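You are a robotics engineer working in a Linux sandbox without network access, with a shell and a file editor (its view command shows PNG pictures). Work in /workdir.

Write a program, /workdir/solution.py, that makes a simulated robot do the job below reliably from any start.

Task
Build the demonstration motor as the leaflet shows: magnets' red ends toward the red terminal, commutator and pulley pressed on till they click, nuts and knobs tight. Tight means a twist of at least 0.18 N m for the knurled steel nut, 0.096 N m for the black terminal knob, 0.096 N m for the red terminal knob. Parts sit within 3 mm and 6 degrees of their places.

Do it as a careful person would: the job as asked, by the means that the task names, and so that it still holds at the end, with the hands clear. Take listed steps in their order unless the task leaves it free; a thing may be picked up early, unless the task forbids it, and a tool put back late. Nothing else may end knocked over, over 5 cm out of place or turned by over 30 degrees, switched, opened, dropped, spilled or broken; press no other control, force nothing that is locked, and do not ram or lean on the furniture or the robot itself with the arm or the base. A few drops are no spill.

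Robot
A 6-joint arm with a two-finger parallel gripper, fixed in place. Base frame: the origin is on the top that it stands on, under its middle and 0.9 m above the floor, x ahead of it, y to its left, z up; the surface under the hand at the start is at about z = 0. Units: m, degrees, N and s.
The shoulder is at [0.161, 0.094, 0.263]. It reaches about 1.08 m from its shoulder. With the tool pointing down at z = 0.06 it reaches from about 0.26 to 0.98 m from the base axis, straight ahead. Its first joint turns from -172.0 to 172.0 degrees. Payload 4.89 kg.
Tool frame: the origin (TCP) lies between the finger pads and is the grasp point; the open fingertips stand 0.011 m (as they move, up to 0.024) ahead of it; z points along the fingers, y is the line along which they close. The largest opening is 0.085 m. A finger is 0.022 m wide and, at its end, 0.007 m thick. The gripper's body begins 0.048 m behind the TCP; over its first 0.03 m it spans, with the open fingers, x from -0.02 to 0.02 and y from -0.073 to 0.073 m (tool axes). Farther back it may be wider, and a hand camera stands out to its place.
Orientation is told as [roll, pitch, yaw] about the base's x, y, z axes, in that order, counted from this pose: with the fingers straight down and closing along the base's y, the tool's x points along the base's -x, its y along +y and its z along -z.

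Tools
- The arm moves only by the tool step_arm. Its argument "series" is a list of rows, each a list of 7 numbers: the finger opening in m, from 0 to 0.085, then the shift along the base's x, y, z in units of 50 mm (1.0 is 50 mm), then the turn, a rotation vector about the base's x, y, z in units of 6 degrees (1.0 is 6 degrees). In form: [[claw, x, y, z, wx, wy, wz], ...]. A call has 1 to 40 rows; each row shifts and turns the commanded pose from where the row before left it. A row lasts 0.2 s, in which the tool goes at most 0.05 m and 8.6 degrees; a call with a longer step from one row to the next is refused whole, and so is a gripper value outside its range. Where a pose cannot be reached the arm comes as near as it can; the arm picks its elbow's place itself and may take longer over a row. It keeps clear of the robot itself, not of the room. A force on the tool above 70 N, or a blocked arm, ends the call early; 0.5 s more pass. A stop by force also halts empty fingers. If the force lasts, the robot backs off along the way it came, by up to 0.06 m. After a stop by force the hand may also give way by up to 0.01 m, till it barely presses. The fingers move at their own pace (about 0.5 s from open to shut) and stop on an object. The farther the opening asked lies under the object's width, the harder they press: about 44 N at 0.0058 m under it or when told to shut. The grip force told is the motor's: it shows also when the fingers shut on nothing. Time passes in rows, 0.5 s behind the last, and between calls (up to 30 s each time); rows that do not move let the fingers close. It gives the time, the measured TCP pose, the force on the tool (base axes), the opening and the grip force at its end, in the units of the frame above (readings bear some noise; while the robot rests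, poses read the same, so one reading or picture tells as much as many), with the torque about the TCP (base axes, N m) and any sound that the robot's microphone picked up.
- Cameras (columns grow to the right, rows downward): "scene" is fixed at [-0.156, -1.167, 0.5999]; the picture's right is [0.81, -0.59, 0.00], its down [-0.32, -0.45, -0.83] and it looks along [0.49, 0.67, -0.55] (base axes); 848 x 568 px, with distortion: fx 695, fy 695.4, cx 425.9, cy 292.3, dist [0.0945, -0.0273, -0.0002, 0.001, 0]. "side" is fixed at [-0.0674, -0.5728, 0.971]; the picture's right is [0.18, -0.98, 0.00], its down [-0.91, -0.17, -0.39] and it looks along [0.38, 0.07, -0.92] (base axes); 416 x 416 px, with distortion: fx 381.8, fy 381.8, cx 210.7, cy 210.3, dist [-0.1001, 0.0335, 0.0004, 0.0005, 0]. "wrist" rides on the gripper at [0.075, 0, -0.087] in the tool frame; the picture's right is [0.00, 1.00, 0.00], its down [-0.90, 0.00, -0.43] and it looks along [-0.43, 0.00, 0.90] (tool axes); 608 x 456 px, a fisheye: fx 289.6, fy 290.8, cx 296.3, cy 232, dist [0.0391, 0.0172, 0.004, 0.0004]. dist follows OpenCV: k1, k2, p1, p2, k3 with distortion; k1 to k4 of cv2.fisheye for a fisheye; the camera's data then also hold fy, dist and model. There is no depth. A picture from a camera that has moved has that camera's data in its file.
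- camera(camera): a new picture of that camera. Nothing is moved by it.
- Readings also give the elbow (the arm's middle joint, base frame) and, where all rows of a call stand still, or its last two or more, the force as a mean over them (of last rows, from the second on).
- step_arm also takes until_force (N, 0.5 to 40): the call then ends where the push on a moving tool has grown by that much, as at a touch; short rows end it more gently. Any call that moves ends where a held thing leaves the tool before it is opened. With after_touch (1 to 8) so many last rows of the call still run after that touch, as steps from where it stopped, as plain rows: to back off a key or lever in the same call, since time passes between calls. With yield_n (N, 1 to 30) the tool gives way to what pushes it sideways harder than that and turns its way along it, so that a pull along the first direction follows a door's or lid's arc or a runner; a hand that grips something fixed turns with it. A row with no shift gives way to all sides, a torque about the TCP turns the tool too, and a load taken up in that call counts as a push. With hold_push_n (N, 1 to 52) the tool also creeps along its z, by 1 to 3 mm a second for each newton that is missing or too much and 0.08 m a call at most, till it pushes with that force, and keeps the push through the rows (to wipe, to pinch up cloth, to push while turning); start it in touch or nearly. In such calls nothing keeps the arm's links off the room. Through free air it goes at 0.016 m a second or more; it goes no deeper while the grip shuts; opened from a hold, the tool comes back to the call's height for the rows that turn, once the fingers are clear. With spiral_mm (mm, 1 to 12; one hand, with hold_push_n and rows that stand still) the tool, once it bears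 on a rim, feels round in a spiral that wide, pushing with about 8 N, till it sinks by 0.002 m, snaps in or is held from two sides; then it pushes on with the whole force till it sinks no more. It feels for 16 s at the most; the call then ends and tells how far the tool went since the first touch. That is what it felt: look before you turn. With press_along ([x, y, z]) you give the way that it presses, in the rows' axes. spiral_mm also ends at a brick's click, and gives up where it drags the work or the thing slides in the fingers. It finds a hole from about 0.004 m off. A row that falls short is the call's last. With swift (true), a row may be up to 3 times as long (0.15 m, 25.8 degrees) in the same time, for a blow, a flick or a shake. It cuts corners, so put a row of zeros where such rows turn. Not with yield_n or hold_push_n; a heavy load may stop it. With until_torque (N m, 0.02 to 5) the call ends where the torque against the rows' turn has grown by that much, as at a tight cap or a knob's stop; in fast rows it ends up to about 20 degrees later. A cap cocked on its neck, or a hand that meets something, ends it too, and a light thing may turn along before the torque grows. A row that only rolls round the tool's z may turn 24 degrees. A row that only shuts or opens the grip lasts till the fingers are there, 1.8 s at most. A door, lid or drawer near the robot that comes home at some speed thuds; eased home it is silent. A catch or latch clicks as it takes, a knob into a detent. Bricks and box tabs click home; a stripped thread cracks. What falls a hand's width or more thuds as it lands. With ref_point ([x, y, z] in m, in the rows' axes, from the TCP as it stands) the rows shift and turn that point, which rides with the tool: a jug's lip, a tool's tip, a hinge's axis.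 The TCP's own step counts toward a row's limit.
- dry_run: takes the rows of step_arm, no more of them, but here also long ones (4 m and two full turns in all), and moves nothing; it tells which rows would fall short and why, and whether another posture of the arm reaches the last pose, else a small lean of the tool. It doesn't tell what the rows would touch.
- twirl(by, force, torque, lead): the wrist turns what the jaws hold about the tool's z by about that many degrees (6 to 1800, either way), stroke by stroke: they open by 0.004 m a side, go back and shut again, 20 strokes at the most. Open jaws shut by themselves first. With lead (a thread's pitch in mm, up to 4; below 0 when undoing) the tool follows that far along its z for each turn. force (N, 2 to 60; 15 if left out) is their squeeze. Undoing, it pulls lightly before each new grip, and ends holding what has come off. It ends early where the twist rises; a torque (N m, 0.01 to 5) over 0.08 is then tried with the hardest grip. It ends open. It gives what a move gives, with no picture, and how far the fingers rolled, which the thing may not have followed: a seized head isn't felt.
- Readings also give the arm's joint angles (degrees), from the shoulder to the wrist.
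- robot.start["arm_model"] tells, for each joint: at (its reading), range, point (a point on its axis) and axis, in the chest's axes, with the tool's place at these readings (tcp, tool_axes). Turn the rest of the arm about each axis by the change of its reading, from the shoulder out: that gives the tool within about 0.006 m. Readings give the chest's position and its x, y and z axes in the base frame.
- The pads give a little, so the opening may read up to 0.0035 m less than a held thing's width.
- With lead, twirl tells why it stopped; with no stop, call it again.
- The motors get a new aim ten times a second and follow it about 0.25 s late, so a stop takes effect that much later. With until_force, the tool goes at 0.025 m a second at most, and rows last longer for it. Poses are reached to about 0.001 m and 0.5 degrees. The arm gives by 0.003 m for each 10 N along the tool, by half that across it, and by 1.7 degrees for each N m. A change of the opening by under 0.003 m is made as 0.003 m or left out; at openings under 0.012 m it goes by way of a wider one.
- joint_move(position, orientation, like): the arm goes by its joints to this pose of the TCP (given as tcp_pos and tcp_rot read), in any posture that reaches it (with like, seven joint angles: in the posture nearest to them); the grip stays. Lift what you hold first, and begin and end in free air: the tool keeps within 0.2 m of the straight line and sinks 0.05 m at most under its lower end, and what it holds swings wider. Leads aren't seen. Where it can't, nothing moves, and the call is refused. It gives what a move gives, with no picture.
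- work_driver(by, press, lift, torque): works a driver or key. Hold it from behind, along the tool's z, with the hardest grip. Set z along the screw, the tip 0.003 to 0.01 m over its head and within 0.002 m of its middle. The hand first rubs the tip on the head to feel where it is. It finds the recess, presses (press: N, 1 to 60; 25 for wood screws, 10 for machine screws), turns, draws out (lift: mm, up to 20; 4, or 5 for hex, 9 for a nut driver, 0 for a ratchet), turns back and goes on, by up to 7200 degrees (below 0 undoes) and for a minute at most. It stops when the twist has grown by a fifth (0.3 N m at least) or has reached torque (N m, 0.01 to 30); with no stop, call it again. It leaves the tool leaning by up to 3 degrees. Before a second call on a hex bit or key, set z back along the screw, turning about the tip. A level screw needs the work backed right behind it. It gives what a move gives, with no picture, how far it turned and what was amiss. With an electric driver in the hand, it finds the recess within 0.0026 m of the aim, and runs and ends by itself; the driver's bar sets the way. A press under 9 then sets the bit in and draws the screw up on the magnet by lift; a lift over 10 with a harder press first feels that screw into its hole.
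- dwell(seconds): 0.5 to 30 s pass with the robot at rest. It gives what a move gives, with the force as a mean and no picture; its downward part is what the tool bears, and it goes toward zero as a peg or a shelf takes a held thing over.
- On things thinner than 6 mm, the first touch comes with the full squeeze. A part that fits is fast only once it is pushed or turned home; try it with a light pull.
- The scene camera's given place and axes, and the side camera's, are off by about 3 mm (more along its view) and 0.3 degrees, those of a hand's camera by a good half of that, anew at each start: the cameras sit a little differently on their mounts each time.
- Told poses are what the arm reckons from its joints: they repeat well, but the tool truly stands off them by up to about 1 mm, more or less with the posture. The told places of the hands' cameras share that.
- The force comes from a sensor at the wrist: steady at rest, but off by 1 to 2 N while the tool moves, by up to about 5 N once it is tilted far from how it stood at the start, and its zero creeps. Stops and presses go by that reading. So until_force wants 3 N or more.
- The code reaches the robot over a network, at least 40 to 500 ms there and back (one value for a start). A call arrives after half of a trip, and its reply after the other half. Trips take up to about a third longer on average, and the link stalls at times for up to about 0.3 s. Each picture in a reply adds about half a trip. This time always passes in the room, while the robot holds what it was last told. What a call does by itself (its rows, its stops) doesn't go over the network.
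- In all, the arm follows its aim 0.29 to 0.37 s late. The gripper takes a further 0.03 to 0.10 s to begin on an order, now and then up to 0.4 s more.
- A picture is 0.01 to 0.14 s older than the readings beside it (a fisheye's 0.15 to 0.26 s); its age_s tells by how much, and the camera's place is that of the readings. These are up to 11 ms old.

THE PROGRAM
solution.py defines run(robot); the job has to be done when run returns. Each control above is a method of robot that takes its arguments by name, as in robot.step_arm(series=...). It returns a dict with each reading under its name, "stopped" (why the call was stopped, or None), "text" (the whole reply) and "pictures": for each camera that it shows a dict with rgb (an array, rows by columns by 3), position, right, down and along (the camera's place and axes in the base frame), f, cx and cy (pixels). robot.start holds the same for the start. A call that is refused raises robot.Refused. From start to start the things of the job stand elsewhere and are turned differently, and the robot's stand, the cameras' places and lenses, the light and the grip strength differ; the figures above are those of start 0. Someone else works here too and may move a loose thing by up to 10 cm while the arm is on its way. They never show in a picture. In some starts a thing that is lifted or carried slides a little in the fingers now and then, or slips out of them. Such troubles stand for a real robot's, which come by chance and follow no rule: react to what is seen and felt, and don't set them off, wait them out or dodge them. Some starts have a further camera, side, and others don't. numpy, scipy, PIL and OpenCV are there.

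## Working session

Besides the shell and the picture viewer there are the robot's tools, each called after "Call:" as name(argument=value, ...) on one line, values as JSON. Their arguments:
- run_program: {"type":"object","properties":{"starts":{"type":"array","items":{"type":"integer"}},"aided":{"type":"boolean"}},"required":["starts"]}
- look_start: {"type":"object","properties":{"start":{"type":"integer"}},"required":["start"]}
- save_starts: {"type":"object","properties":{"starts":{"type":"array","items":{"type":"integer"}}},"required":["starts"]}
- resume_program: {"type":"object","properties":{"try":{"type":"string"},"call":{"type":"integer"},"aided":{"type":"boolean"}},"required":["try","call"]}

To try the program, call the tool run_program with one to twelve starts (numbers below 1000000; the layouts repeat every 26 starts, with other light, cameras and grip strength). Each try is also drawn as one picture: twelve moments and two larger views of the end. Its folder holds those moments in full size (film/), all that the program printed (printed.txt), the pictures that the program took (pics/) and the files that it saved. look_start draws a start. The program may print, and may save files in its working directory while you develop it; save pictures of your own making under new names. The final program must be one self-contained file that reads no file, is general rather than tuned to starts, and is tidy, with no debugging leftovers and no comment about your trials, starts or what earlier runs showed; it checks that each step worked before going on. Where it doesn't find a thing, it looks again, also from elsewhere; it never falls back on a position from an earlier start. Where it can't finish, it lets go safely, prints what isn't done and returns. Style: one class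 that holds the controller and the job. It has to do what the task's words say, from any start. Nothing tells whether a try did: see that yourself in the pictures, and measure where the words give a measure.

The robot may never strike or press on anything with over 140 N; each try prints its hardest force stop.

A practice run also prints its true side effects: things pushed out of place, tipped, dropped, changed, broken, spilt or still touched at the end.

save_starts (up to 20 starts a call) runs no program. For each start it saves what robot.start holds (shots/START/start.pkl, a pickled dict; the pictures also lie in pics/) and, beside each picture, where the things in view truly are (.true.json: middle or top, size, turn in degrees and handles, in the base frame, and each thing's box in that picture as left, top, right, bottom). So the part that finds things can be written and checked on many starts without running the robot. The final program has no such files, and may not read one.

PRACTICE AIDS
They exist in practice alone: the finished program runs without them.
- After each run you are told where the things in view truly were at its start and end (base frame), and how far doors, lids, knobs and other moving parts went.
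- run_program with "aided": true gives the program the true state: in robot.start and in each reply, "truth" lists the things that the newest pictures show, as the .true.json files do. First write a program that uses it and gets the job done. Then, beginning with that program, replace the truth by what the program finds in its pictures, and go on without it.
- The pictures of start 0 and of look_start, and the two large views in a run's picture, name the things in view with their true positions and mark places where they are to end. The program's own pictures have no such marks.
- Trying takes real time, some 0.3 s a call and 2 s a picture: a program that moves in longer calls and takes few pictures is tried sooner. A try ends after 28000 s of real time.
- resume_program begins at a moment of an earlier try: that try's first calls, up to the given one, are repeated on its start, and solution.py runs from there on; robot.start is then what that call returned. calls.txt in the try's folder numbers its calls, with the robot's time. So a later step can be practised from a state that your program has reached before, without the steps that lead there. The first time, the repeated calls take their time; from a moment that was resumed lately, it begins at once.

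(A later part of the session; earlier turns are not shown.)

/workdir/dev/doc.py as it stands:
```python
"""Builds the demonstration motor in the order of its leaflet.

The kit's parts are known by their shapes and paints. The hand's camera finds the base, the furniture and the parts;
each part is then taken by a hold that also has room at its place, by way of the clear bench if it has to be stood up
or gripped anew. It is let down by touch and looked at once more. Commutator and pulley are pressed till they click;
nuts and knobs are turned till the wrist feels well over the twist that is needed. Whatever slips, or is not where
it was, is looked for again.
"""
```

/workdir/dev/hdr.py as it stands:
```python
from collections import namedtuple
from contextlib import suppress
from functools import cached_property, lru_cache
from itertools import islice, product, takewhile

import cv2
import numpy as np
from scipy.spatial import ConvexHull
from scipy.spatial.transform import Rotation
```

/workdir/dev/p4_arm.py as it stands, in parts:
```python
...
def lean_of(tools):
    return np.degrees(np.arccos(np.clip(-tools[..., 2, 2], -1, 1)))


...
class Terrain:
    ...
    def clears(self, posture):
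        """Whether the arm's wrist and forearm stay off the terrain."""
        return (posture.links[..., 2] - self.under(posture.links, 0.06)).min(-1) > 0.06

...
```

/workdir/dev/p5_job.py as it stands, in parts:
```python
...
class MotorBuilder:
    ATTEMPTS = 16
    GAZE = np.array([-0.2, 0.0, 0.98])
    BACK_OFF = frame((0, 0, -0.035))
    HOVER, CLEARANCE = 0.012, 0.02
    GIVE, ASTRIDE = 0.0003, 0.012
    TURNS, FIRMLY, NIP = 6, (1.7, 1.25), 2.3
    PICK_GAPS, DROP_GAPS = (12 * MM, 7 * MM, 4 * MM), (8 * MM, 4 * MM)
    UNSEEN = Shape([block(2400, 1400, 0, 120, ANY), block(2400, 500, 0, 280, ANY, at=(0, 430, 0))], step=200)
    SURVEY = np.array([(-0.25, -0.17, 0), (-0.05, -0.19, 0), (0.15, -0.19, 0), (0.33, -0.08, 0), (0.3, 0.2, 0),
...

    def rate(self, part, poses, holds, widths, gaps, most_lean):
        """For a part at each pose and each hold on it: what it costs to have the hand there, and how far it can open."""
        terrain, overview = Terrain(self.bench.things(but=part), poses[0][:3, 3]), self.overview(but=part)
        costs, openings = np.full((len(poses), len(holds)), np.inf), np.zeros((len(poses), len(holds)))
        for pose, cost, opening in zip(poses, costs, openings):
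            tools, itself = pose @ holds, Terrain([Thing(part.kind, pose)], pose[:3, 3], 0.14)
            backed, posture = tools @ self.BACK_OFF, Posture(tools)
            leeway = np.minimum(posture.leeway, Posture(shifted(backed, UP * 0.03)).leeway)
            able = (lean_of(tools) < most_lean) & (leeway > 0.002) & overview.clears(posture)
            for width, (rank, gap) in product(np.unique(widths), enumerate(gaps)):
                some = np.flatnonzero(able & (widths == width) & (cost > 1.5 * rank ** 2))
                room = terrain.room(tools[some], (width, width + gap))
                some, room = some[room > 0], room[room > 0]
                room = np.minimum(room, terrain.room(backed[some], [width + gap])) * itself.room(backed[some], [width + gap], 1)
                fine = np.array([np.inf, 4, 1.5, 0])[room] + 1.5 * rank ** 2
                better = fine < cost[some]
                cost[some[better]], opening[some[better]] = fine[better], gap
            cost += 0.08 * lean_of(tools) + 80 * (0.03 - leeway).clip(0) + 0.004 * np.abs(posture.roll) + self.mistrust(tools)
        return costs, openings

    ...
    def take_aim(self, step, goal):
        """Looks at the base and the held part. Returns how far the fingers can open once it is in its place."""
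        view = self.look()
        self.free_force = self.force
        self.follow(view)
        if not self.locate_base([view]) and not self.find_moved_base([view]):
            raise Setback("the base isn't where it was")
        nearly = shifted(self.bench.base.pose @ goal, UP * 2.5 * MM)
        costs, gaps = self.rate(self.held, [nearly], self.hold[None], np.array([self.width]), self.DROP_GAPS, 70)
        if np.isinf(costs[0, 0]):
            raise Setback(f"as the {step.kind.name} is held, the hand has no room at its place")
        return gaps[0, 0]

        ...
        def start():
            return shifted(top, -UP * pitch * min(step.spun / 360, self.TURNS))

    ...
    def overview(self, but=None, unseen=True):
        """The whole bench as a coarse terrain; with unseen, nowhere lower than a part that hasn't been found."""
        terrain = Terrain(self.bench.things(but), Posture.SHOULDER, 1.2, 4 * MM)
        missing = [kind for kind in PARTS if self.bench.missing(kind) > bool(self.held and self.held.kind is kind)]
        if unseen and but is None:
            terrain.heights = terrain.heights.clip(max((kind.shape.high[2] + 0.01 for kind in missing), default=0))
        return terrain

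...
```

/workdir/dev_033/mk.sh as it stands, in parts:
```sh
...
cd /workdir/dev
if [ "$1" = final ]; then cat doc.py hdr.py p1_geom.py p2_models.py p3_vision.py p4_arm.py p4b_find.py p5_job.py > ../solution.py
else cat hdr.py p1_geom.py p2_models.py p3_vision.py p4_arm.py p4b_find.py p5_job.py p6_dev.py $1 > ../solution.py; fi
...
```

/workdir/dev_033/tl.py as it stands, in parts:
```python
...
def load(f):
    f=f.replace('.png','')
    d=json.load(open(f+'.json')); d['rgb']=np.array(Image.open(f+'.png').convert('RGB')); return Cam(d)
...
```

```bash
cd /workdir; cat dev/p4b_find.py
```

```text
# ---------------------------------------------------------------- finding things

class Sweep:
    """The shades that some pictures show at the points of a box over the bench."""

    def __init__(self, views, pose, low, high, cell, heights):
        self.cell, self.yaw = cell, yaw_of(pose)
        grid = np.meshgrid(*(np.arange(a, b, cell) for a, b in zip(low, high)), heights, indexing="ij")
        self.points = apply(pose, np.stack(grid, -1))
        self.shades = []
        for view in views:
            pixels = view.pixel(view.project(self.points))
            weight = view.clear[pixels] * np.clip(0.25 / norm(self.points - view.eye), 0.5, 1) ** 2
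            self.shades.append((np.flatnonzero(weight), weight[weight > 0], view.shade[pixels][weight > 0]))

    def evidence(self, paints):
        """For each point, how well the pictures agree that it has one of these paints (-1 to 1)."""
        table = paint_table()[paints].max(0)
        total, weights = np.zeros((2, self.points.size // 3), np.float32)
        for seen, weight, shade in self.shades:
            total[seen] += weight * table[shade]
            weights[seen] += weight
        return (total / (weights + 0.3)).reshape(self.points.shape[:3])

    def inside(self, thing, margin):
        near = norm(self.points - thing.middle) < thing.shape.radius + margin
        near[near] = thing.depth_of(self.points[near]) > -margin
        return near

    def blobs(self, kind, free):
        """For each point, how likely the heart of a thing of this kind lies there (0 to 2)."""
        evidence = self.evidence(kind.paints) + 1
        centre, round_it = (cv2.GaussianBlur(layer, (0, 0), k * kind.girth / self.cell).reshape(evidence.shape)
                            for k, layer in ((0.8, evidence * free), (3, evidence)))
        return centre - 0.8 * round_it

    def peaks(self, blobs, apart):
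        """The points where the blobs are strongest. Each is rubbed out as it is given."""
        while blobs.max() > 0.15:
            place = self.points[np.unravel_index(blobs.argmax(), blobs.shape)]
            blobs[norm(self.points - place) < apart] = 0
            yield place

    def footprints(self, kind, free, count):
        """The poses at which a large thing's outline fits best round a patch of its paint."""
        evidence = np.where(free, self.evidence(kind.paints), 0)[..., 0].clip(0, 1).astype(np.float32)
        half = (kind.shape.high - kind.shape.low)[:2] / 2
        reach = int((norm(half) + 0.02) / self.cell)
        offsets = np.moveaxis(np.mgrid[-reach:reach + 1, -reach:reach + 1], 0, -1) * self.cell
        fits = []
        for yaw in range(0, 180, 2):
            outside = (np.abs(offsets @ flat(yaw=yaw)[:2, :2]) - half).max(-1)
            stencil = np.clip(-outside / self.cell, -0.5, 0.5) * (outside < 0.02)
            fits.append(cv2.filter2D(evidence, -1, stencil / stencil[stencil > 0].sum(), borderType=cv2.BORDER_CONSTANT))
        fit, yaws, points = np.max(fits, 0), 2 * np.argmax(fits, 0), self.points[:, :, 0]
        poses = []
        while len(poses) < count and fit.max() > 0.12:
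            best = np.unravel_index(fit.argmax(), fit.shape)
            poses.append(flat(*points[best][:2], 0, yaws[best] + self.yaw))
            fit[norm(points - points[best]) < half.min()] = 0
        return poses


def rough_scores(shape, poses, views):
    """A quick measure, for many poses at once, of how much of the pictures a shape accounts for."""
    turns, places = poses[:, :3, :3].transpose(0, 2, 1), poses[:, None, :3, 3]
    faces, edges = shape.few_faces, shape.few_edges
    scores, looks = np.zeros(len(poses)), looks_of(faces, poses)
    for view in views:
        eye = (view.eye - places) @ poses[:, :3, :3]
        area = np.maximum(dot(unit(eye - faces["point"]), faces["area"]), 0)
        pixels = view.pixel(view.project(faces["point"] @ turns + places))
        paint = paint_table()[looks, view.shade[pixels]] * view.clear[pixels]
        scores += 4 * (area * paint).sum(1) / norm(faces["area"]).sum()
        left, right = (eye[:, 0] @ edges[side].T > dot(edges["point"], edges[side]) for side in ("left", "right"))
        which, edge = np.nonzero(left != right)
        spots, ends = (view.project((points[edge, None] @ turns[which] + places[which])[:, 0])
                       for points in (edges["point"], edges["point"] + edges["run"]))
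        plain = view.edges_at(spots, unit(ends - spots)[:, ::-1] * [1, -1])
        scores += np.bincount(which, plain, len(poses)) / (np.bincount(which, minlength=len(poses)) + 1)
    return scores / len(views)


@lru_cache(maxsize=None)
def attitudes(kind):
    """Orientations of every sort, each with the kind's heart at the origin."""
    spins = [flat(yaw=yaw) for yaw in ([0] if kind.round else range(0, 360, 24))]
    return np.array([tipped(axis) @ spin for axis in sphere(100) for spin in spins]) @ frame(-kind.heart)


def resting(kind, rests, place, floor):
    """Poses of a part in these rests on the floor, turned every way, with its heart over a place."""
    levels = {floor.under(place, margin).round(3) for margin in (-0.012, 0, kind.shape.radius / 2)}
    poses = [flat(*place[:2], level, yaw) @ shifted(rest, -apply(rest, kind.heart) * [1, 1, 0])
             for rest in rests for level in levels if level < place[2] + 0.02
             for yaw in range(0, 360, 360 if kind.round and abs(rest[2, 2]) > 0.99 else 10)]
    return np.reshape(poses, (-1, 4, 4))


def rough_poses(kind, poses, views, spread, count):
    """From the best of these poses, a few that account better for the pictures, found by ever smaller random steps."""
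    dice = np.random.default_rng(0)
    order, chosen = np.argsort(-rough_scores(kind.shape, poses, views)), []
    for pose in poses[order[:200]]:
        if len(chosen) < count and all(kind.angle_between(pose, other) > 30 or abs((pose - other)[2] @ [*kind.heart, 1]) > 4 * MM for other in chosen):
            chosen.append(pose)
    best, tries = np.array(chosen), 40
    spread = np.r_[np.multiply(spread[:3], max(MM, kind.shape.radius / 20)), np.radians(spread[3:])]
    for size in (1, 1, 0.7, 0.5, 0.35, 0.25, 0.15):
        steps = dice.normal(size=(len(best), tries, 6)) * size * spread
        steps[:, 0] = 0
        poses = np.repeat(best @ frame(kind.heart), tries, 0)
        poses[:, :3, :3] = Rotation.from_rotvec(steps[..., 3:].reshape(-1, 3)).as_matrix() @ poses[:, :3, :3]
        poses[:, :3, 3] += steps[..., :3].reshape(-1, 3)
        poses = poses @ frame(-kind.heart)
        winners = rough_scores(kind.shape, poses, views).reshape(-1, tries).argmax(1)
        best = poses[np.arange(len(best)) * tries + winners]
    return list(best)


def table_colour(views, centre, radius):
    """The commonest colour that these pictures of one camera show on the bench round a point."""
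    points = np.mgrid[-radius:radius:60j, -radius:radius:60j, 0:1].reshape(3, -1).T + centre * [1, 1, 0]
    colours = np.vstack([view.smooth[view.pixel(view.project(points))][view.sees(points)] for view in views])
    offness = tones(colours) - tones(TABLE_COLOUR)
    likely = (norm(offness[:, 1:]) < 0.25) & (np.abs(offness[:, 0]) < 0.7)
    if likely.sum() < 50:
        return TABLE_COLOUR
    colours, offness = colours[likely], offness[likely]
    some = offness[::1 + len(offness) // 400, 1:]
    alike = norm(some[:, None] - offness[:, 1:]) < 0.025
    bare = alike[(alike.sum(1) * np.exp(-(norm(some) / 0.2) ** 2)).argmax()]
    return np.median(colours[bare & (offness[:, 0] >= np.median(offness[bare, 0]))], 0)


def clearest(views, thing, others, count, least=0.0):
    """Sightings of a thing in the pictures that show most of it."""
    points = apply(thing.pose, thing.shape.few_faces["point"][:60])
    near = sorted(views, key=lambda view: -(view.sees(points) / norm(points - view.eye)).sum())[:count + 3]
    sightings = [Sighting(thing, view, others) for view in near]
    sightings = [sighting for sighting in sightings if sighting.share(thing.pose) > least]
    return sorted(sightings, key=lambda s: -s.share(thing.pose) / norm(s.view.eye - thing.middle))[:count]


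def merit(sightings, pose):
    """From about 0.2 for a chance likeness to 1 for a thing that the pictures show just so."""
    edges, paint = likeness(sightings, pose)
    return 0.65 * edges + 0.35 * paint


def support(sightings, pose):
    """How much of the pictures a pose explains, to choose between poses that look nearly the same."""
    length, borne_out, _, painted = sum((s.match(pose) for s in sightings), np.zeros(4))
    return borne_out - 0.35 * length + 0.2 * painted


Guess = namedtuple("Guess", "score thing")


def distinct(guesses, known):
    """The guesses, best first, less those that overlap a better one or a known thing."""
    kept = []
    for guess in sorted(guesses, key=lambda g: -g.score):
        points = apply(guess.thing.pose, guess.thing.shape.few_faces["point"])
        if all((other.depth_of(points) > -MM).mean() <= 0.25 for other in known + [g.thing for g in kept]):
            kept.append(guess)
    return kept


class Bench:
    """What is known to be where."""

    LOW, HIGH = np.array([-0.42, -0.345]), np.array([0.52, 0.385])
    ABSENT, GONE, DOUBTFUL, FAINT, SURE = 0.25, 0.33, 0.45, 0.63, 0.68

    def __init__(self):
        self.base = None
        self.fixtures = [Thing(PEDESTAL, np.eye(4))]
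        self.loose, self.built, self.phantoms = [], [], []

    def things(self, but=None):
        return [thing for thing in [self.base, *self.fixtures, *self.built, *self.loose] if thing not in (None, but)]

    def missing(self, kind):
        return kind.count - sum(thing.kind is kind for thing in self.things())

    def move_base(self, pose):
        for thing in self.built:
            thing.pose = pose @ inverse(self.base.pose) @ thing.pose
        self.base.pose = pose

    @staticmethod
    def find_large(kinds, views, sweep, free, tries, others):
        """The large thing of one of these kinds whose outline the pictures bear out best, or None."""
        best = 0, None
        for footprint in sweep.footprints(kinds[0], free, tries):
            for kind, yaw in product(kinds, (0, 180)):
                thing = Thing(kind, footprint @ flat(yaw=yaw) @ frame(-kind.shape.middle * [1, 1, 0]))
                sightings = clearest(views, thing, others, 4)
                for slide in {LEAFLET: (0, -0.02, 0.02), RACK: (0, -0.008, 0.008)}.get(kind, (0,)):
                    pose = fit_edges(sightings, thing.pose @ flat(slide), (6, 6, 0, 0, 0, 2), (6, 4, 3, 2))
                    length, borne_out, _, _ = sum((s.match(pose) for s in sightings), np.zeros(4))
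                    if borne_out - 0.2 * length > best[0]:
                        best = borne_out - 0.2 * length, Thing(kind, pose)
        return best[1]

    def find_base(self, views, guess):
        """The base, if the pictures show it near a pose."""
        sweep = Sweep(views, guess, (-0.3, -0.25), (0.3, 0.25), 4 * MM, [PLATE * MM])
        base = self.find_large([BASE], views, sweep, True, 1, [])
        return base if base and merit(clearest(views, base, [], 3), base.pose) > self.GONE else None

    def find_fixtures(self, views):
        for kinds, height, tries in (((PLAIN_TRAY, FITTED_TRAY), 9 * MM, 1), ((RACK,), 18 * MM, 1), ((LEAFLET,), 0, 3)):
            sweep = Sweep(views, self.base.pose, (-0.9, -0.35), (0.55, 0.5), 5 * MM, [height])
            for _ in range(sum(self.missing(kind) for kind in kinds)):
                free = Terrain(self.things(), self.base.middle, 1.0, 4 * MM).under(sweep.points, 0.01) == 0
                found = self.find_large([kind for kind in kinds if self.missing(kind)], views, sweep, free, tries, self.things())
                self.fixtures += [found] if found else []

    def follow_trays(self, views):
        """Finds anew the trays that these pictures show, in case they have been moved."""
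        for tray in [thing for thing in self.fixtures if thing.kind in (PLAIN_TRAY, FITTED_TRAY)]:
            others = self.things(but=tray)
            sightings = clearest([view for view in views if norm(view.eye - tray.middle) < 0.35], tray, others, 4, least=0.4)
            if len(sightings) > 1 and likeness(sightings, tray.pose)[0] < 0.4:
                sweep = Sweep(views, tray.pose, (-0.22, -0.3), (0.22, 0.3), 5 * MM, [9 * MM])
                free = Terrain(others, tray.middle, 0.5, 4 * MM).under(sweep.points, 0.01) == 0
                found = self.find_large([tray.kind], views, sweep, free, 1, others) or tray
                tray.pose = max(tray.pose, found.pose, key=lambda pose: likeness(sightings, pose)[0])

    def identify(self, kind, place, views, floor):
        """The best guess for a part of this kind near a place: upright, else in another rest, else any way round."""
        sightings = clearest(views, Thing(kind, frame(place - kind.heart)), self.things(), 4)
        best = Guess(0, None)
        for rests, count, favour in ((kind.rests[:1], 3, 0.05), (kind.rests[1:], 5, 0.02), (None, 5 if kind.round else 10, 0)):
            spread, centre = (3, 3, 0.2, 0, 0, 8) if rests else (3, 3, 3, 12, 12, 12), place
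            for _ in range(2):
                if len(sightings) < 2 or best.score > self.SURE and kind.tilt(best.thing.pose) < 5:
                    break
                poses = resting(kind, rests, centre, floor) if rests else frame(centre) @ attitudes(kind)
                if not len(poses):
                    break
                if best.thing and not rests:
                    poses = np.array([best.thing.pose, *poses])
                poses = rough_poses(kind, poses, [s.view for s in sightings[:3]], spread, count)
                poses = [fit_edges(sightings, pose, spread, (4, 3, 2)) for pose in poses]
                rating = lambda pose: merit(sightings, pose) - self.unrest(kind, pose, floor) + favour
                pose = max(poses, key=rating)
                if rating(pose) < max(0.3, best.score - 0.15):
                    break
                pose = self.polish(kind, pose, sightings, spread)
                best = max(best, Guess(rating(pose) - self.vagueness(pose, sightings), Thing(kind, pose)), key=lambda g: g.score)
                centre, before = apply(pose, kind.heart), centre
                if norm((centre - before)[:2]) < 5 * MM:
                    break
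        return best

    @staticmethod
    def polish(kind, pose, sightings, spread):
        """Tries the poses that are easily taken for this one: turned over, or slid along the part's own axes."""
        slides = np.vstack([np.eye(3), -np.eye(3)]) * max(4 * MM, kind.shape.radius / 8)
        for changes in (kind.lookalikes, [np.eye(4), *map(frame, slides)]):
            poses = [pose @ change for change in changes if spread[2] > 1 or abs((pose @ change - pose)[2, 3]) < MM
                     or change[:3, :3].trace() < 0]
            pose = max((fit_edges(sightings, pose, spread, (3, 2, 1.5)) for pose in poses), key=lambda p: support(sightings, p))
        return pose

    @staticmethod
    def vagueness(pose, sightings):
        """A fine for a pose that fits hardly better than those beside it, as chance likenesses along a strip do."""
        beside = [pose @ frame(side * 0.01 * axis) for axis in np.eye(3) for side in (1, -1) if abs(pose[2, :3] @ axis) < 0.7]
        return 2 * np.clip(max(merit(sightings, other) for other in beside) - merit(sightings, pose) + 0.07, 0, 0.08)

    @staticmethod
    def unrest(kind, pose, floor):
        """A fine for a pose at which a part would float over the things under it, or sink into them."""
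        floating, sunk = (floor.headroom(pose[None], kind.shape.probes, margin)[0] for margin in (0.006, -0.012))
        return 25 * max(floating - 2 * MM, -sunk - 2 * MM, 0)

    def find_parts(self, views, low, high, heights):
        """Looks for the missing parts in a box that is given in the base's frame."""
        sweep = Sweep(views, self.base.pose, np.maximum(low, self.LOW), np.minimum(high, self.HIGH), 4 * MM, heights)
        decor = [thing for thing in self.fixtures if thing.kind in (RACK, LEAFLET, PEDESTAL)]
        free = Terrain(decor, self.base.middle, 0.7, 4 * MM).under(sweep.points, 4 * MM) == 0
        for thing in self.things():
            free &= ~sweep.inside(thing, -3 * MM if thing.kind not in PARTS else 4 * MM)
        for kind in filter(self.missing, PARTS):
            rivals = [other for other in PARTS if other.paints == kind.paints and self.missing(other)]
            floor = Terrain(self.things(), self.base.middle, 0.7, 2 * MM)
            phantoms = [thing for thing in self.phantoms if thing.kind is kind]
            alike = [thing for thing in self.loose if set(thing.kind.paints) & set(kind.paints)] + phantoms
            unexplained = free & (Terrain(alike, self.base.middle, 0.7, 4 * MM).under(sweep.points, 4 * MM) == 0)
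            blobs, guesses = sweep.blobs(kind, unexplained), []
            for place in self.usual_places(kind):
                blobs += unexplained & (norm(sweep.points - place) < 6 * MM)
            for place in self.likely_places(kind, sweep.peaks(blobs, 3 * kind.girth), views, floor):
                guess = max((self.identify(rival, place, views, floor) for rival in rivals), key=lambda g: g.score)
                if guess.score > self.DOUBTFUL:
                    blobs[sweep.inside(guess.thing, 8 * MM)] = 0
                    if guess.thing.kind is kind:
                        guesses = distinct([*guesses, guess], self.loose + self.built + phantoms)
                if sum(guess.score > self.SURE for guess in guesses) >= self.missing(kind):
                    break
            for score, thing in guesses[:self.missing(kind)]:
                thing.score, thing.doubtful = score, score < self.SURE or kind.tilt(thing.pose) > 5
                self.loose.append(thing)
                free &= ~sweep.inside(thing, 4 * MM)

    def likely_places(self, kind, peaks, views, floor):
        """The plainest patches of a kind's paint; then, of the next, those that a part at rest would account for best."""
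        def promise(place):
            near = sorted(views, key=lambda view: -(view.sees(place) / norm(place - view.eye)))[:3]
            poses = resting(kind, kind.rests, place, floor)
            return rough_scores(kind.shape, poses, near).max() if len(poses) else -1

        yield from islice(peaks, self.missing(kind) + 7)
        yield from sorted(islice(peaks, 80), key=promise, reverse=True)[:6]

    def usual_places(self, kind):
        """Pillars look much like the bench, so the tray's pegs are tried first for them."""
        return [apply(tray.pose, peg * MM + UP * 0.046) for tray in self.fixtures for peg in PEGS
                if tray.kind is FITTED_TRAY and kind is PILLAR]

    def distrust(self, part, keep=False):
        """Has a part looked at anew. Unless it is kept, one that never showed clearly is taken for a chance likeness."""
        part.doubtful = True
        if part.score < self.FAINT and not keep:
            self.loose.remove(part)
            self.phantoms.append(part)

    def review(self, views):
        """Follows the loose parts that these pictures show well. Forgets, and returns, those that are gone."""
        gone = []
        for thing in self.loose:
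            near = [view for view in views if norm(view.eye - thing.middle) < 0.33]
            sightings = clearest(near, thing, self.things(but=thing), 3, least=0.6)
            turn = 0 if thing.kind.round and tilt_of(thing.pose) < 5 else 2
            pose = fit_edges(sightings, thing.pose, (2, 2, 0, 0, 0, turn), (4, 3, 2, 1.5))
            if sightings and merit(sightings, pose) < self.GONE:
                gone.append(thing)
            elif any(norm((sighting.view.eye - thing.middle)[:2]) < 0.12 for sighting in sightings):
                thing.pose = pose
        self.loose = [thing for thing in self.loose if thing not in gone]
        return gone

    def confirms(self, part, views, least=ABSENT):
        """Whether nothing in the pictures speaks against a part being where it is taken to be."""
        sightings = clearest(views, part, self.things(but=part), 3, least=0.25)
        pose = fit_edges(sightings, part.pose, (1, 1, 1, 1, 1, 1), (3, 2, 1.5))
        return not sightings or merit(sightings, pose) > least and norm(apply(pose, part.shape.middle) - part.middle) < 3 * MM
```

```bash
cd /workdir; awk '/bridge: done/,/flanged bush: done/' runs/037_start119/log.txt | grep -vE "look_at/travel|look_at/look" | cut -c1-190 | head -130; ls runs/037_start119 runs/037_start119/film
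```

```text
== t532 [828 s real, cpu 117] bridge: done
   review ['knurled nut 0.49']
   find_parts missing ['flanged bush'] cpu 8
   review ['knurled nut 0.41']
     guess flanged bush [272. 288.   9.] tilt 0 score 0.77
   find_parts missing [] cpu 2
   plan flanged bush [272.  287.9   8.9] tilt 0 None cpu 0.3
   plan flanged bush [272.  287.9   8.9] tilt 0 None cpu 0.1
   plan flanged bush [272.  287.9   8.9] tilt 0 None cpu 0.1
   plan flanged bush [272.  287.9   8.9] tilt 0 None cpu 0.1
== t601 [927 s real, cpu 136] moving the flanged bush into the open with a fingertip
  #312 t613 nudge/travel  n26 tcp [288.8 173.3 102.2] F[-1.9 -1.7 -0.9] Tz0.04 w0.0 j7 -158
  #313 t616 nudge/feel {'until_force': 5} n14 tcp [297.  195.8  45.7] F[-2.8 -1.9 -0.7] Tz0.06 w0.0 j7 -156
  #314 t621 nudge/feel {'until_force': 5} n18 tcp [275.3 278.1  46.4] F[-2.3 -1.7 -1.3] Tz0.06 w0.0 j7 -150
  #315 t622 nudge/feel {'until_force': 5} n3 tcp [275.2 277.8  38.4] F[-2.6 -1.8  0.4] Tz0.07 w0.0 j7 -150 stopped in row 3: touch
  #316 t627 nudge/feel {'until_force': 12} n18 tcp [296.9 195.3  38. ] F[-2.  -1.  -1.1] Tz0.01 w0.0 j7 -156
  #317 t629 nudge/feel {'until_force': 15} n7 tcp [288.6 174.   65.3] F[-1.8 -1.5 -1.4] Tz0.05 w0.0 j7 -157
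== t629 [952 s real, cpu 136] no way found to take the flanged bush to its place
   base False [0. 0. 0.] 0.00 like 0.00
     guess flanged bush [271. 273.   8.] tilt 89 score 0.68
     guess flanged bush [271. 273.   8.] tilt 89 score 0.68
   find_parts missing [] cpu 3
   plan flanged bush [271.  273.2   7.6] tilt 89 None cpu 0.1
   plan flanged bush [271.  273.2   7.6] tilt 89 None cpu 0.1
== t644 [976 s real, cpu 143] moving the flanged bush into the open with a fingertip
  #326 t652 nudge/travel  n10 tcp [262.  157.5 101.5] F[-1.7 -1.3 -0.9] Tz0.08 w0.0 j7 28
  #327 t656 nudge/feel {'until_force': 5} n14 tcp [268.4 177.9  44.7] F[-2.7 -1.7 -0.5] Tz0.02 w0.0 j7 30
  #328 t660 nudge/feel {'until_force': 5} n18 tcp [268.5 263.9  44.9] F[-1.7 -2.1 -0.3] Tz0.09 w0.0 j7 35
  #329 t662 nudge/feel {'until_force': 5} n3 tcp [268.7 264.5  40.1] F[-1.6 -1.6  0.1] Tz0.08 w0.0 j7 36 stopped in row 3: touch
  #330 t666 nudge/feel {'until_force': 12} n18 tcp [268.3 177.7  39.9] F[-1.7 -0.8 -0.7] Tz0.01 w0.0 j7 30
  #331 t668 nudge/feel {'until_force': 15} n8 tcp [261.7 157.2  67.2] F[-1.9 -1.7 -1.1] Tz0.06 w0.0 j7 28
== t668 [999 s real, cpu 143] no way found to take the flanged bush to its place
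   base False [0. 0. 0.] 0.00 like 0.36
     guess flanged bush [270. 268.  10.] tilt 151 score 0.46
   find_parts missing [] cpu 2
   plan flanged bush [269.6 268.2   9.5] tilt 151 None cpu 0.2
   plan flanged bush [269.6 268.2   9.5] tilt 151 None cpu 0.2
== t680 [1018 s real, cpu 146] no way found to take the flanged bush to its place
   find_parts missing ['flanged bush'] cpu 6
   review ['knurled nut 0.38']
     guess flanged bush [270. 269.  10.] tilt 90 score 0.62
   find_parts missing ['flanged bush'] cpu 6
   review ['knurled nut 0.42']
   find_parts missing ['flanged bush'] cpu 6
== t787 [1172 s real, cpu 171] no flanged bush was found
   review ['knurled nut 0.46']
   find_parts missing ['flanged bush'] cpu 7
   review ['knurled nut 0.40']
     guess flanged bush [270. 269.  10.] tilt 90 score 0.62
     guess flanged bush [270. 268.  10.] tilt 90 score 0.63
   find_parts missing [] cpu 6
   base False [0. 0. 0.] 0.00 like 0.53
     guess flanged bush [270. 268.  10.] tilt 90 score 0.53
     guess flanged bush [270. 269.   9.] tilt 90 score 0.56
   find_parts missing [] cpu 2
   plan flanged bush [270.2 269.    8.9] tilt 90 None cpu 0.1
   plan flanged bush [270.2 269.    8.9] tilt 90 None cpu 0.1
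== t880 [1318 s real, cpu 195] moving the flanged bush into the open with a fingertip
  #438 t888 nudge/travel  n10 tcp [290.5 151.2 103.2] F[-2.1 -1.3 -1. ] Tz0.02 w0.0 j7 -1
  #439 t892 nudge/feel {'until_force': 5} n15 tcp [297.8 174.3  47.3] F[-2.7 -1.9 -1.3] Tz0.04 w0.0 j7 1
  #440 t896 nudge/feel {'until_force': 5} n18 tcp [275.2 258.5  48.3] F[-2.2 -2.3 -1.2] Tz0.08 w0.0 j7 7
  #441 t898 nudge/feel {'until_force': 5} n3 tcp [274.7 258.   41.9] F[-2.4 -1.6 -0.1] Tz0.02 w0.0 j7 7 stopped in row 3: touch
  #442 t902 nudge/feel {'until_force': 12} n18 tcp [297.9 174.5  41.3] F[-2.6 -1.2 -0.8] Tz-0.03 w0.0 j7 1
  #443 t904 nudge/feel {'until_force': 15} n7 tcp [291.3 150.3  67.3] F[-1.8 -1.8 -1.6] Tz0.05 w0.0 j7 -1
== t904 [1347 s real, cpu 195] no way found to take the flanged bush to its place
   base False [0. 0. 0.] 0.00 like 0.44
   find_parts missing ['flanged bush'] cpu 2
   base False [0. 0. 0.] 0.00 like 0.52
     guess flanged bush [270. 271.   9.] tilt 61 score 0.67
     guess flanged bush [270. 271.   9.] tilt 61 score 0.67
   find_parts missing [] cpu 6
   plan flanged bush [270.1 270.6   9.1] tilt 61 None cpu 0.1
   plan flanged bush [270.1 270.6   9.1] tilt 61 None cpu 0.1
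== t933 [1400 s real, cpu 209] moving the flanged bush into the open with a fingertip
  #460 t946 nudge/travel  n11 tcp [280.2 159.4  96.7] F[-2.7 -1.4 -0.9] Tz-0.04 w0.0 j7 18
  #461 t950 nudge/feel {'until_force': 5} n14 tcp [284.6 186.9  46. ] F[-3.  -1.4 -1. ] Tz-0.06 w0.0 j7 20
  #462 t954 nudge/feel {'until_force': 5} n15 tcp [267.7 255.4  45.8] F[-2.5 -1.7 -1.3] Tz-0.01 w0.0 j7 26
  #463 t955 nudge/feel {'until_force': 5} n3 tcp [267.8 254.4  38.6] F[-2.6 -2.   2.3] Tz0.06 w0.0 j7 27
  #464 t959 nudge/feel {'until_force': 12} n14 tcp [284.1 188.6  36.3] F[-0.7 -0.5 -0.5] Tz0.00 w0.0 j7 21
  #465 t961 nudge/feel {'until_force': 15} n8 tcp [279.4 160.9  56.6] F[-2.1 -1.1 -2.2] Tz-0.05 w0.0 j7 18
== t961 [1433 s real, cpu 209] no way found to take the flanged bush to its place
   base False [0. 0. 0.] 0.00 like 0.42
     guess flanged bush [273. 248.   8.] tilt 180 score 0.71
   find_parts missing [] cpu 1
   plan flanged bush [272.9 248.4   8.1] tilt 180 None cpu 0.1
   plan flanged bush [272.9 248.4   8.1] tilt 180 None cpu 0.1
== t975 [1459 s real, cpu 215] moving the flanged bush into the open with a fingertip
  #474 t984 nudge/travel  n19 tcp [260.1 157.2 108. ] F[-0.7 -1.2 -1.3] Tz0.06 w0.0 j7 -127
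  #475 t988 nudge/feel {'until_force': 5} n14 tcp [269.7 167.9  47. ] F[-0.9 -1.2 -0.5] Tz0.07 w0.0 j7 -126
  #476 t992 nudge/feel {'until_force': 5} n16 tcp [271.4 246.   45.1] F[-1.1 -1.1 -1.1] Tz0.05 w0.0 j7 -122
  #477 t993 nudge/feel {'until_force': 5} n3 tcp [270.1 245.6  40.4] F[-1.4 -1.5  0.6] Tz0.10 w0.0 j7 -122 stopped in row 3: touch
  #478 t997 nudge/feel {'until_force': 12} n16 tcp [269.8 167.2  40.7] F[-0.8 -1.  -1. ] Tz0.05 w0.0 j7 -126
  #479 t999 nudge/feel {'until_force': 15} n7 tcp [259.4 157.5  71.6] F[-0.6 -1.1 -0.9] Tz0.06 w0.0 j7 -127
== t999 [1490 s real, cpu 215] no way found to take the flanged bush to its place
   base False [0. 0. 0.] 0.00 like 0.00
     guess flanged bush [273. 223.   8.] tilt 178 score 0.77
   find_parts missing [] cpu 1
   plan flanged bush [272.9 223.4   7.6] tilt 178 None cpu 0.1
   plan flanged bush [272.9 223.4   7.6] tilt 178 None cpu 0.1
== t1016 [1517 s real, cpu 221] moving the flanged bush into the open with a fingertip
  #488 t1024 nudge/travel  n11 tcp [276.6 207.   90.7] F[-1.8 -1.3 -0.9] Tz0.02 w0.0 j7 -30
  #489 t1027 nudge/feel {'until_force': 5} n13 tcp [283.6 228.6  34.9] F[-1.9 -1.6 -1.4] Tz0.05 w0.0 j7 -29
  #490 t1032 nudge/feel {'until_force': 5} n18 tcp [222.4 167.9  35.3] F[-1.5 -1.2 -0.6] Tz0.02 w0.0 j7 -33
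  #491 t1034 nudge/feel {'until_force': 15} n7 tcp [216.5 144.7  61.7] F[-2.  -1.2 -1.6] Tz-0.01 w0.0 j7 -35
== t1034 [1540 s real, cpu 221] no way found to take the flanged bush to its place
   base False [0. 0. 0.] 0.00 like 0.27
     guess flanged bush [208. 170.   9.] tilt 180 score 0.72
   find_parts missing [] cpu 1
   plan flanged bush [208.4 170.    8.9] tilt 180 cost 14.9 w20 gap 12 lean 15/61 leeway 0.078 cpu 1.7
== t1046 [1563 s real, cpu 226] moving the flanged bush to where it can be taken better
  #500 t1053 pick/travel  n9 tcp [192.5 165.8  92.1] F[-0.7 -0.9 -0.3] Tz0.02 w31.6 j7 -5
   pic 196 pick/look
  #502 t1056 pick/feel {'until_force': 6} n14 tcp [200.8 167.   28.3] F[-0.8 -0.5  0.6] Tz0.03 w31.6 j7 -4
  #503 t1058 pick/set_fingers  n2 tcp [200.8 167.   28.3] F[-0.8 -0.6  0.5] Tz0.03 w19.2 j7 -4
  #504 t1059 pick/move  n4 tcp [201.4 166.8  39.9] part [208.9 168.5  29.6] F[-0.2 -0.2 -0.5] Tz0.00 w19.2 j7 -4
   pic 197 pick/look
  #506 t1066 set_down/travel  n22 tcp [  43.8 -202.8   44.4] part [  41.4 -195.5   33.8] F[-2.  -0.3 -1.7] Tz-0.14 w19.2 j7 26
   pic 198 set_down/look
   follow snug 0.81 slid [-0.2 -0.2 -0.2] [-0.   0.1  0.1]
  #508 t1068 set_down/feel {'until_force': 4} n6 tcp [  44.2 -202.8   24.6] part [  41.6 -195.8   13.8] F[-2.6 -0.6 -1.3] Tz-0.22 w19.2 j7 26 stopped in row 6: touch
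  #509 t1069 set_down/release/set_fingers  n2 tcp [  44.1 -202.8   24.6] F[-2.3 -0.6 -1.4] Tz-0.18 w31.9 j7 26
  #510 t1071 set_down/release/move  n3 tcp [  52.  -233.7   40. ] F[-2.  -0.1 -1.6] Tz-0.20 w31.9 j7 25
   base True [-0.1  0.5  0.4] 0.17 like 0.59
   review ['knurled nut -0.29 GONE']
     guess flanged bush [  42. -187.    9.] tilt 90 score 0.73
   find_parts missing ['knurled nut'] cpu 1
   confirms pole shoe True 2 0.52 [-0.2 -0.1  0.5] at [29.7  0.  20. ]
   confirms pole shoe True 0 0.00 [0. 0. 0.] at [-29.7   0.   20. ]
   confirms bar magnet True 2 0.77 [-0.2  0.   0.3] at [74.7  0.  38. ]
   confirms bar magnet True 0 0.00 [0. 0. 0.] at [-74.7   0.   38. ]
runs/037_start119:
calls.txt
film
film.png
log.txt
pics
printed.txt
solution.py
states.pkl

runs/037_start119/film:
00_0s.png
01_61s.png
02_128s.png
03_218s.png
04_304s.png
05_473s.png
06_656s.png
07_950s.png
08_1117s.png
09_1382s.png
10_1620s.png
11_1929s.png
```

```bash
cd /workdir; python3 -c "
import pickle,glob
s=pickle.load(open(sorted(glob.glob('shots/*/start.pkl'))[0],'rb'))
for j in s['arm_model']['joints'] if 'joints' in s['arm_model'] else [s['arm_model']]: print(j)
" | cut -c1-400; awk '/second pole shoe: done/,/first magnet: done/' runs/037_start111/log.txt | grep -vE "look_at/travel|look_at/look" | cut -c1-190 | head -50;  awk '/first nut: done/,/second nut: done/' runs/037_start104/log.txt | grep -vE "look_at/travel|look_at/look" | cut -c1-190 | head -24
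```

```text
{'at': [-47.23, -6.58, 0.0, 123.23, 116.64, 90.01, -47.22], 'range': [[-170.0, 170.0], [-95.0, 112.0], [0.0, 0.0], [2.0, 164.0], [-66.0, 273.0], [-170.0, 170.0], [-175.0, 175.0]], 'point': [[0.06, 0.0, 0.0], [0.1613, 0.0937, 0.0], [0.1613, 0.0937, 0.0], [0.0321, 0.0405, 0.4222], [0.27, -0.2167, 0.2464], [0.3632, -0.1305, 0.2464], [0.4311, -0.2039, 0.1464]], 'axis': [[0.0, 0.0, 1.0], [0.7341, 0.679
== t288 [409 s real, cpu 54] second pole shoe: done
   plan bar magnet [-64.8 119.    8.8] tilt 0 cost 1.7 w22 gap 12 lean 0/0 leeway 0.153 cpu 2.3
   plan bar magnet [ -60.  -235.6    8.1] tilt 0 None cpu 0.2
  #139 t294 pick/travel  n9 tcp [-64.8 118.1  95.6] F[-0.2  0.2 -0.3] Tz0.01 w34.4 j7 16
   pic 57 pick/look
  #141 t298 pick/feel {'until_force': 6} n14 tcp [-65.2 118.1  31.4] F[-0.5 -0.3  0.1] Tz0.02 w34.4 j7 16
  #142 t299 pick/set_fingers  n2 tcp [-65.2 118.1  31.3] F[-0.4  0.2  0.1] Tz-0.01 w0.0 j7 16
  #143 t301 pick/set_fingers  n2 tcp [-65.4 117.5  30.9] F[-0.4  0.4  0. ] Tz0.00 w34.0 j7 16
  #144 t303 pick/abandon/feel {'until_force': 15} n8 tcp [-65.9 117.8  66.2] F[-0.7  0.1 -0.8] Tz-0.03 w34.0 j7 16
== t303 [423 s real, cpu 57] taking the bar magnet: the fingers didn't close on it as they should
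   base True [-0.5 -0.4 -0.3] 0.06 like 0.58
   find_parts missing ['bar magnet'] cpu 1
   confirms pole shoe False 3 0.30 [-0.5  0.   0.1] at [29.7  0.  20. ]
   confirms pole shoe True 3 0.64 [-0.  -0.  -0.6] at [29.7  0.  20. ]
   confirms pole shoe False 3 0.28 [-0.6  0.1 -0.1] at [-29.7   0.   20. ]
   confirms pole shoe True 3 0.74 [ 0.2 -0.2 -1.9] at [-29.7   0.   20. ]
   base True [ 0.4  0.1 -0. ] -0.07 like 0.70
     guess bar magnet [ 13. 129.   9.] tilt 0 score 0.90
   find_parts missing [] cpu 1
   confirms pole shoe False 3 0.42 [-0.4  0.1  0. ] at [29.7  0.  20. ]
   confirms pole shoe True 3 0.62 [-0.3  0.1 -0.4] at [29.7  0.  20. ]
   confirms pole shoe False 3 0.45 [-0.2  0.   0.1] at [-29.7   0.   20. ]
   confirms pole shoe True 3 0.73 [-0.1 -0.2 -1.8] at [-29.7   0.   20. ]
   plan bar magnet [ -60.2 -235.4    8.4] tilt 0 None cpu 0.2
   plan bar magnet [ 12.8 129.5   8.7] tilt 0 cost 3.2 w22 gap 12 lean 0/0 leeway 0.169 cpu 0.4
  #185 t386 pick/travel  n16 tcp [ 12.7 128.3  96.5] F[-0.6  0.2  0.7] Tz0.00 w34.0 j7 15
   pic 78 pick/look
  #187 t390 pick/feel {'until_force': 6} n15 tcp [ 12.8 128.4  30.3] F[0.  1.  0.8] Tz-0.01 w34.0 j7 15
  #188 t392 pick/set_fingers  n2 tcp [ 12.9 128.3  30.3] F[0.  0.3 0.7] Tz0.01 w22.0 j7 14
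   pic 79 pick/look
  #190 t396 insert/travel  n13 tcp [ 74.2  -1.  120.7] part [74.5 -0.5 91.1] F[-0.5  0.1 -1.2] Tz0.00 w22.0 j7 4
   pic 80 insert/take_aim/look
   follow snug 0.74 slid [0.4 0.2 0.3] [-0.1  0.1 -0.1]
   base True [0.5 0.3 0.2] 0.02 like 0.70
  #192 t398 insert/move  n2 tcp [ 74.6  -0.4 120.5] part [74.6  0.5 90.6] F[ 0.   0.2 -0.9] Tz0.00 w22.0 j7 3
  #193 t400 insert/feel {'until_force': 8} n8 tcp [74.7 -0.5 84.3] part [74.7  0.3 54.4] F[-0.4  0.2 -1.2] Tz0.01 w22.0 j7 3
   pic 81 insert/take_aim/look
   follow snug 0.74 slid [-0.  -0.1  0.4] [-0.1  0.  -0.1]
   base True [-0.2  0.2 -0.2] 0.02 like 0.70
  #195 t402 insert/approach/move  n2 tcp [74.9 -0.2 78.3] part [74.8  0.3 48. ] F[-0.1  0.1 -0.9] Tz0.03 w22.0 j7 3
  #196 t403 insert/lower/feel {'until_force': 5} n4 tcp [75.6 -0.2 68.6] part [75.5  0.3 38.3] F[-0.3  0.6  1.1] Tz0.02 w22.0 j7 3 stopped in row 4: touch
   pic 82 insert/lower/look
   follow snug 0.67 slid [-0.2 -0.  -0.1] [-0.1  0.1 -0.1]
  #198 t405 release/ease_off/move  n2 tcp [74.9 -0.1 68.9] part [75.   0.3 38.7] F[-1.7 -1.4 -1.5] Tz-0.04 w22.0 j7 3
  #199 t407 release/set_fingers  n2 tcp [74.9 -0.2 68.9] F[-0.5  0.1  0.2] Tz0.01 w30.4 j7 3
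  #200 t408 release/move  n3 tcp [ 74.6  -0.2 104. ] F[0.  0.7 0.3] Tz-0.02 w30.4 j7 3
   pic 83 stands/look
   base True [-0.   0.1  0.3] -0.02 like 0.70
   confirms bar magnet True 1 0.80 [ 0.4 -0.   0.8] at [74.7 -0.  38. ]
== t408 [546 s real, cpu 67] first magnet: done
== t816 [1261 s real, cpu 112] first nut: done
   plan knurled nut [359.5  80.2   7.3] tilt 0 cost 2.9 w25 gap 12 lean 8/8 leeway 0.023 cpu 1.1
   dry None
  #385 t824 pick/travel  n26 tcp [353.2  78.6  90.5] F[-1.2  1.5  0.1] Tz0.02 w37.9 j7 -4
   pic 131 pick/look
  #387 t828 pick/feel {'until_force': 6} n13 tcp [357.6  81.3  26.2] F[-1.2  1.7  0.3] Tz0.02 w37.9 j7 -4
  #388 t830 pick/set_fingers  n2 tcp [357.6  81.4  26.2] F[-1.3  1.7  0.2] Tz0.03 w0.0 j7 -4
  #389 t832 pick/set_fingers  n2 tcp [357.6  81.4  26.2] F[-1.3  1.7  0.2] Tz0.02 w36.7 j7 -4
  #390 t834 pick/abandon/feel {'until_force': 15} n7 tcp [353.6  79.6  61.1] F[-0.6  0.  -0.8] Tz0.00 w36.7 j7 -4
== t834 [1281 s real, cpu 114] taking the knurled nut: the fingers didn't close on it as they should
   base False [0. 0. 0.] 0.00 like 0.00
   find_parts missing ['knurled nut'] cpu 1
   base False [0. 0. 0.] 0.00 like 0.00
     guess knurled nut [423.  31.   6.] tilt 0 score 0.76
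   find_parts missing [] cpu 0
   plan knurled nut [423.1  31.    6.5] tilt 0 cost 5.9 w25 gap 12 lean 15/15 leeway 0.007 cpu 0.4
  #407 t864 pick/travel  n9 tcp [409.7  28.6  90.9] F[-0.6  1.5  0.5] Tz-0.01 w37.2 j7 -4
   pic 140 pick/look
  #409 t868 pick/feel {'until_force': 6} n14 tcp [419.   31.7  27.8] F[-0.9  0.8  0.1] Tz0.04 w37.2 j7 -4
  #410 t869 pick/set_fingers  n2 tcp [419.   31.8  27.6] F[-0.9  0.9  0.3] Tz0.04 w24.8 j7 -4
   pic 141 pick/look
   dry None
  #413 t874 insert/travel  n18 tcp [ -4.3 -50.8 168.8] part [  0.2 -52.3 140.9] F[-1.3  1.7 -0.3] Tz0.02 w24.8 j7 4
  #414 t876 insert/feel {'until_force': 8} n2 tcp [ -4.3 -50.7 162.3] part [  0.4 -52.3 134.5] F[-0.8  0.6  0.1] Tz0.02 w24.8 j7 5
```

View /workdir/runs/037_start119/film.png

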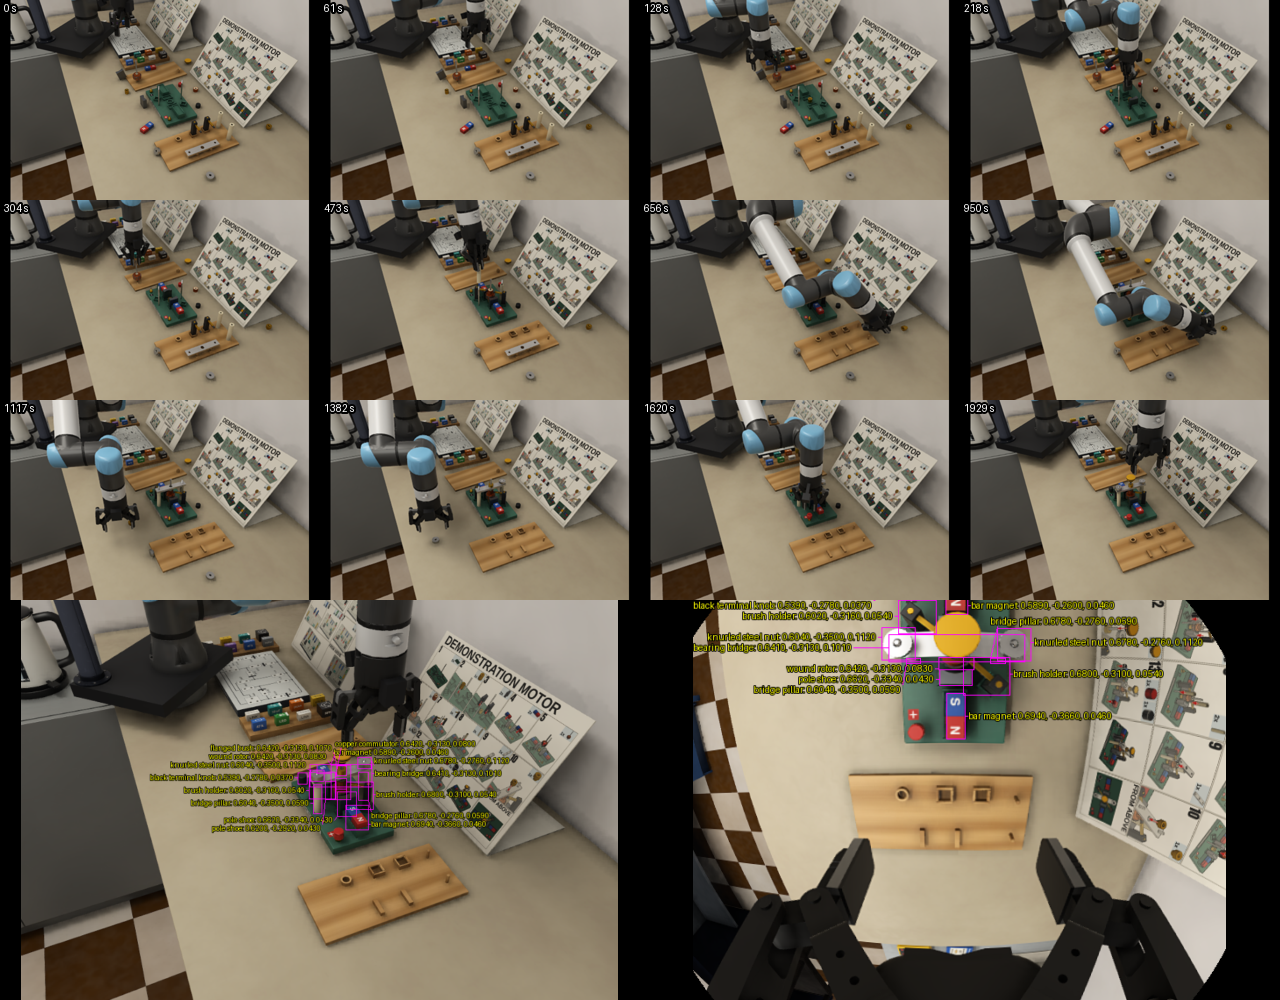

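```bash
cd /workdir; rm -rf dev_037; cp -r dev dev_037; cd dev; cat ed.py; python3 - <<'E'
import re
s=open('p5_job.py').read()
def sub(a,b):
    global s
    assert s.count(a)==1,(a,s.count(a))
    s=s.replace(a,b)
sub("def rate(self, part, poses, holds, widths, gaps, most_lean):","def rate(self, part, poses, holds, widths, gaps, most_lean, least_leeway=0.002):")
sub("able = (lean_of(tools) < most_lean) & (leeway > 0.002) & overview.clears(posture)","able = (lean_of(tools) < most_lean) & (leeway > least_leeway) & overview.clears(posture)")
sub("np.array([self.width]), self.DROP_GAPS, 70)\n        if np.isinf","np.array([self.width]), self.DROP_GAPS, 70, -0.002)\n        if np.isinf")
sub("ATTEMPTS = 16","ATTEMPTS = 20")
open('p5_job.py','w').write(s)
E
grep -n "balanced" *.py | cut -c1-140 | head; grep -n "def rate\|\.rate" p6_dev.py; awk 'length>135 {print FILENAME": "FNR": "length}' doc.py hdr.py p1_geom.py p2_models.py p3_vision.py p4_arm.py p4b_find.py p5_job.py
```

```text
def sub(f,a,b):
    s=open(f).read(); assert s.count(a)==1,(f,a,s.count(a)); open(f,'w').write(s.replace(a,b))
def cut(f,a,b,new):
    s=open(f).read(); assert s.count(a)==1,(f,a,s.count(a)); i=s.index(a); j=s.index(b,i+1) if b else len(s); open(f,'w').write(s[:i]+new+s[j:])
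label.py:28:            f=tones(v.balanced[v.pixel(sp)])
label.py:33:            ok[ok]=~b.hides(P[ok],v.eye); f=tones(v.balanced[v.pixel(v.project(P[ok]))]); samples[pa].append(f[np.random.permuta
mos2.py:7:        px=v.pixel(v.project(P)); d=np.where(v.clear[px]>0,norm(P-v.eye),9); m=d<best; im[m]=v.balanced[px].clip(0,255)[m]; best=n
p3_vision.py:8:# For each paint, blobs of (share, three mean tones, their three spreads) once the picture is balanced.
p3_vision.py:128:        self.balanced = rgb
t2.py:15:            tn=tones(v.balanced[px]); rad=norm(f['point'][sh][:,:2]); top=(f['area'][sh][:,2]>0)&(rad>.006)&(rad<.011); side=(abs(f
t24.py:21:        seen,spots=s.open_to_view(apply(P,f['point'][sh])); T.append(tones(s.view.balanced[s.view.pixel(spots)]))
tc.py:8:        px=v.pixel(v.project(pts)); k=v.clear[px]/norm(pts-v.eye)**6; acc+=v.balanced[px]*k[...,None]; w+=k
yel.py:12:        out[k]=np.clip(v.balanced[v.pixel(m)][k],0,255); best[k]=s[k]
p4b_find.py: 107: 151
p5_job.py: 604: 137
```

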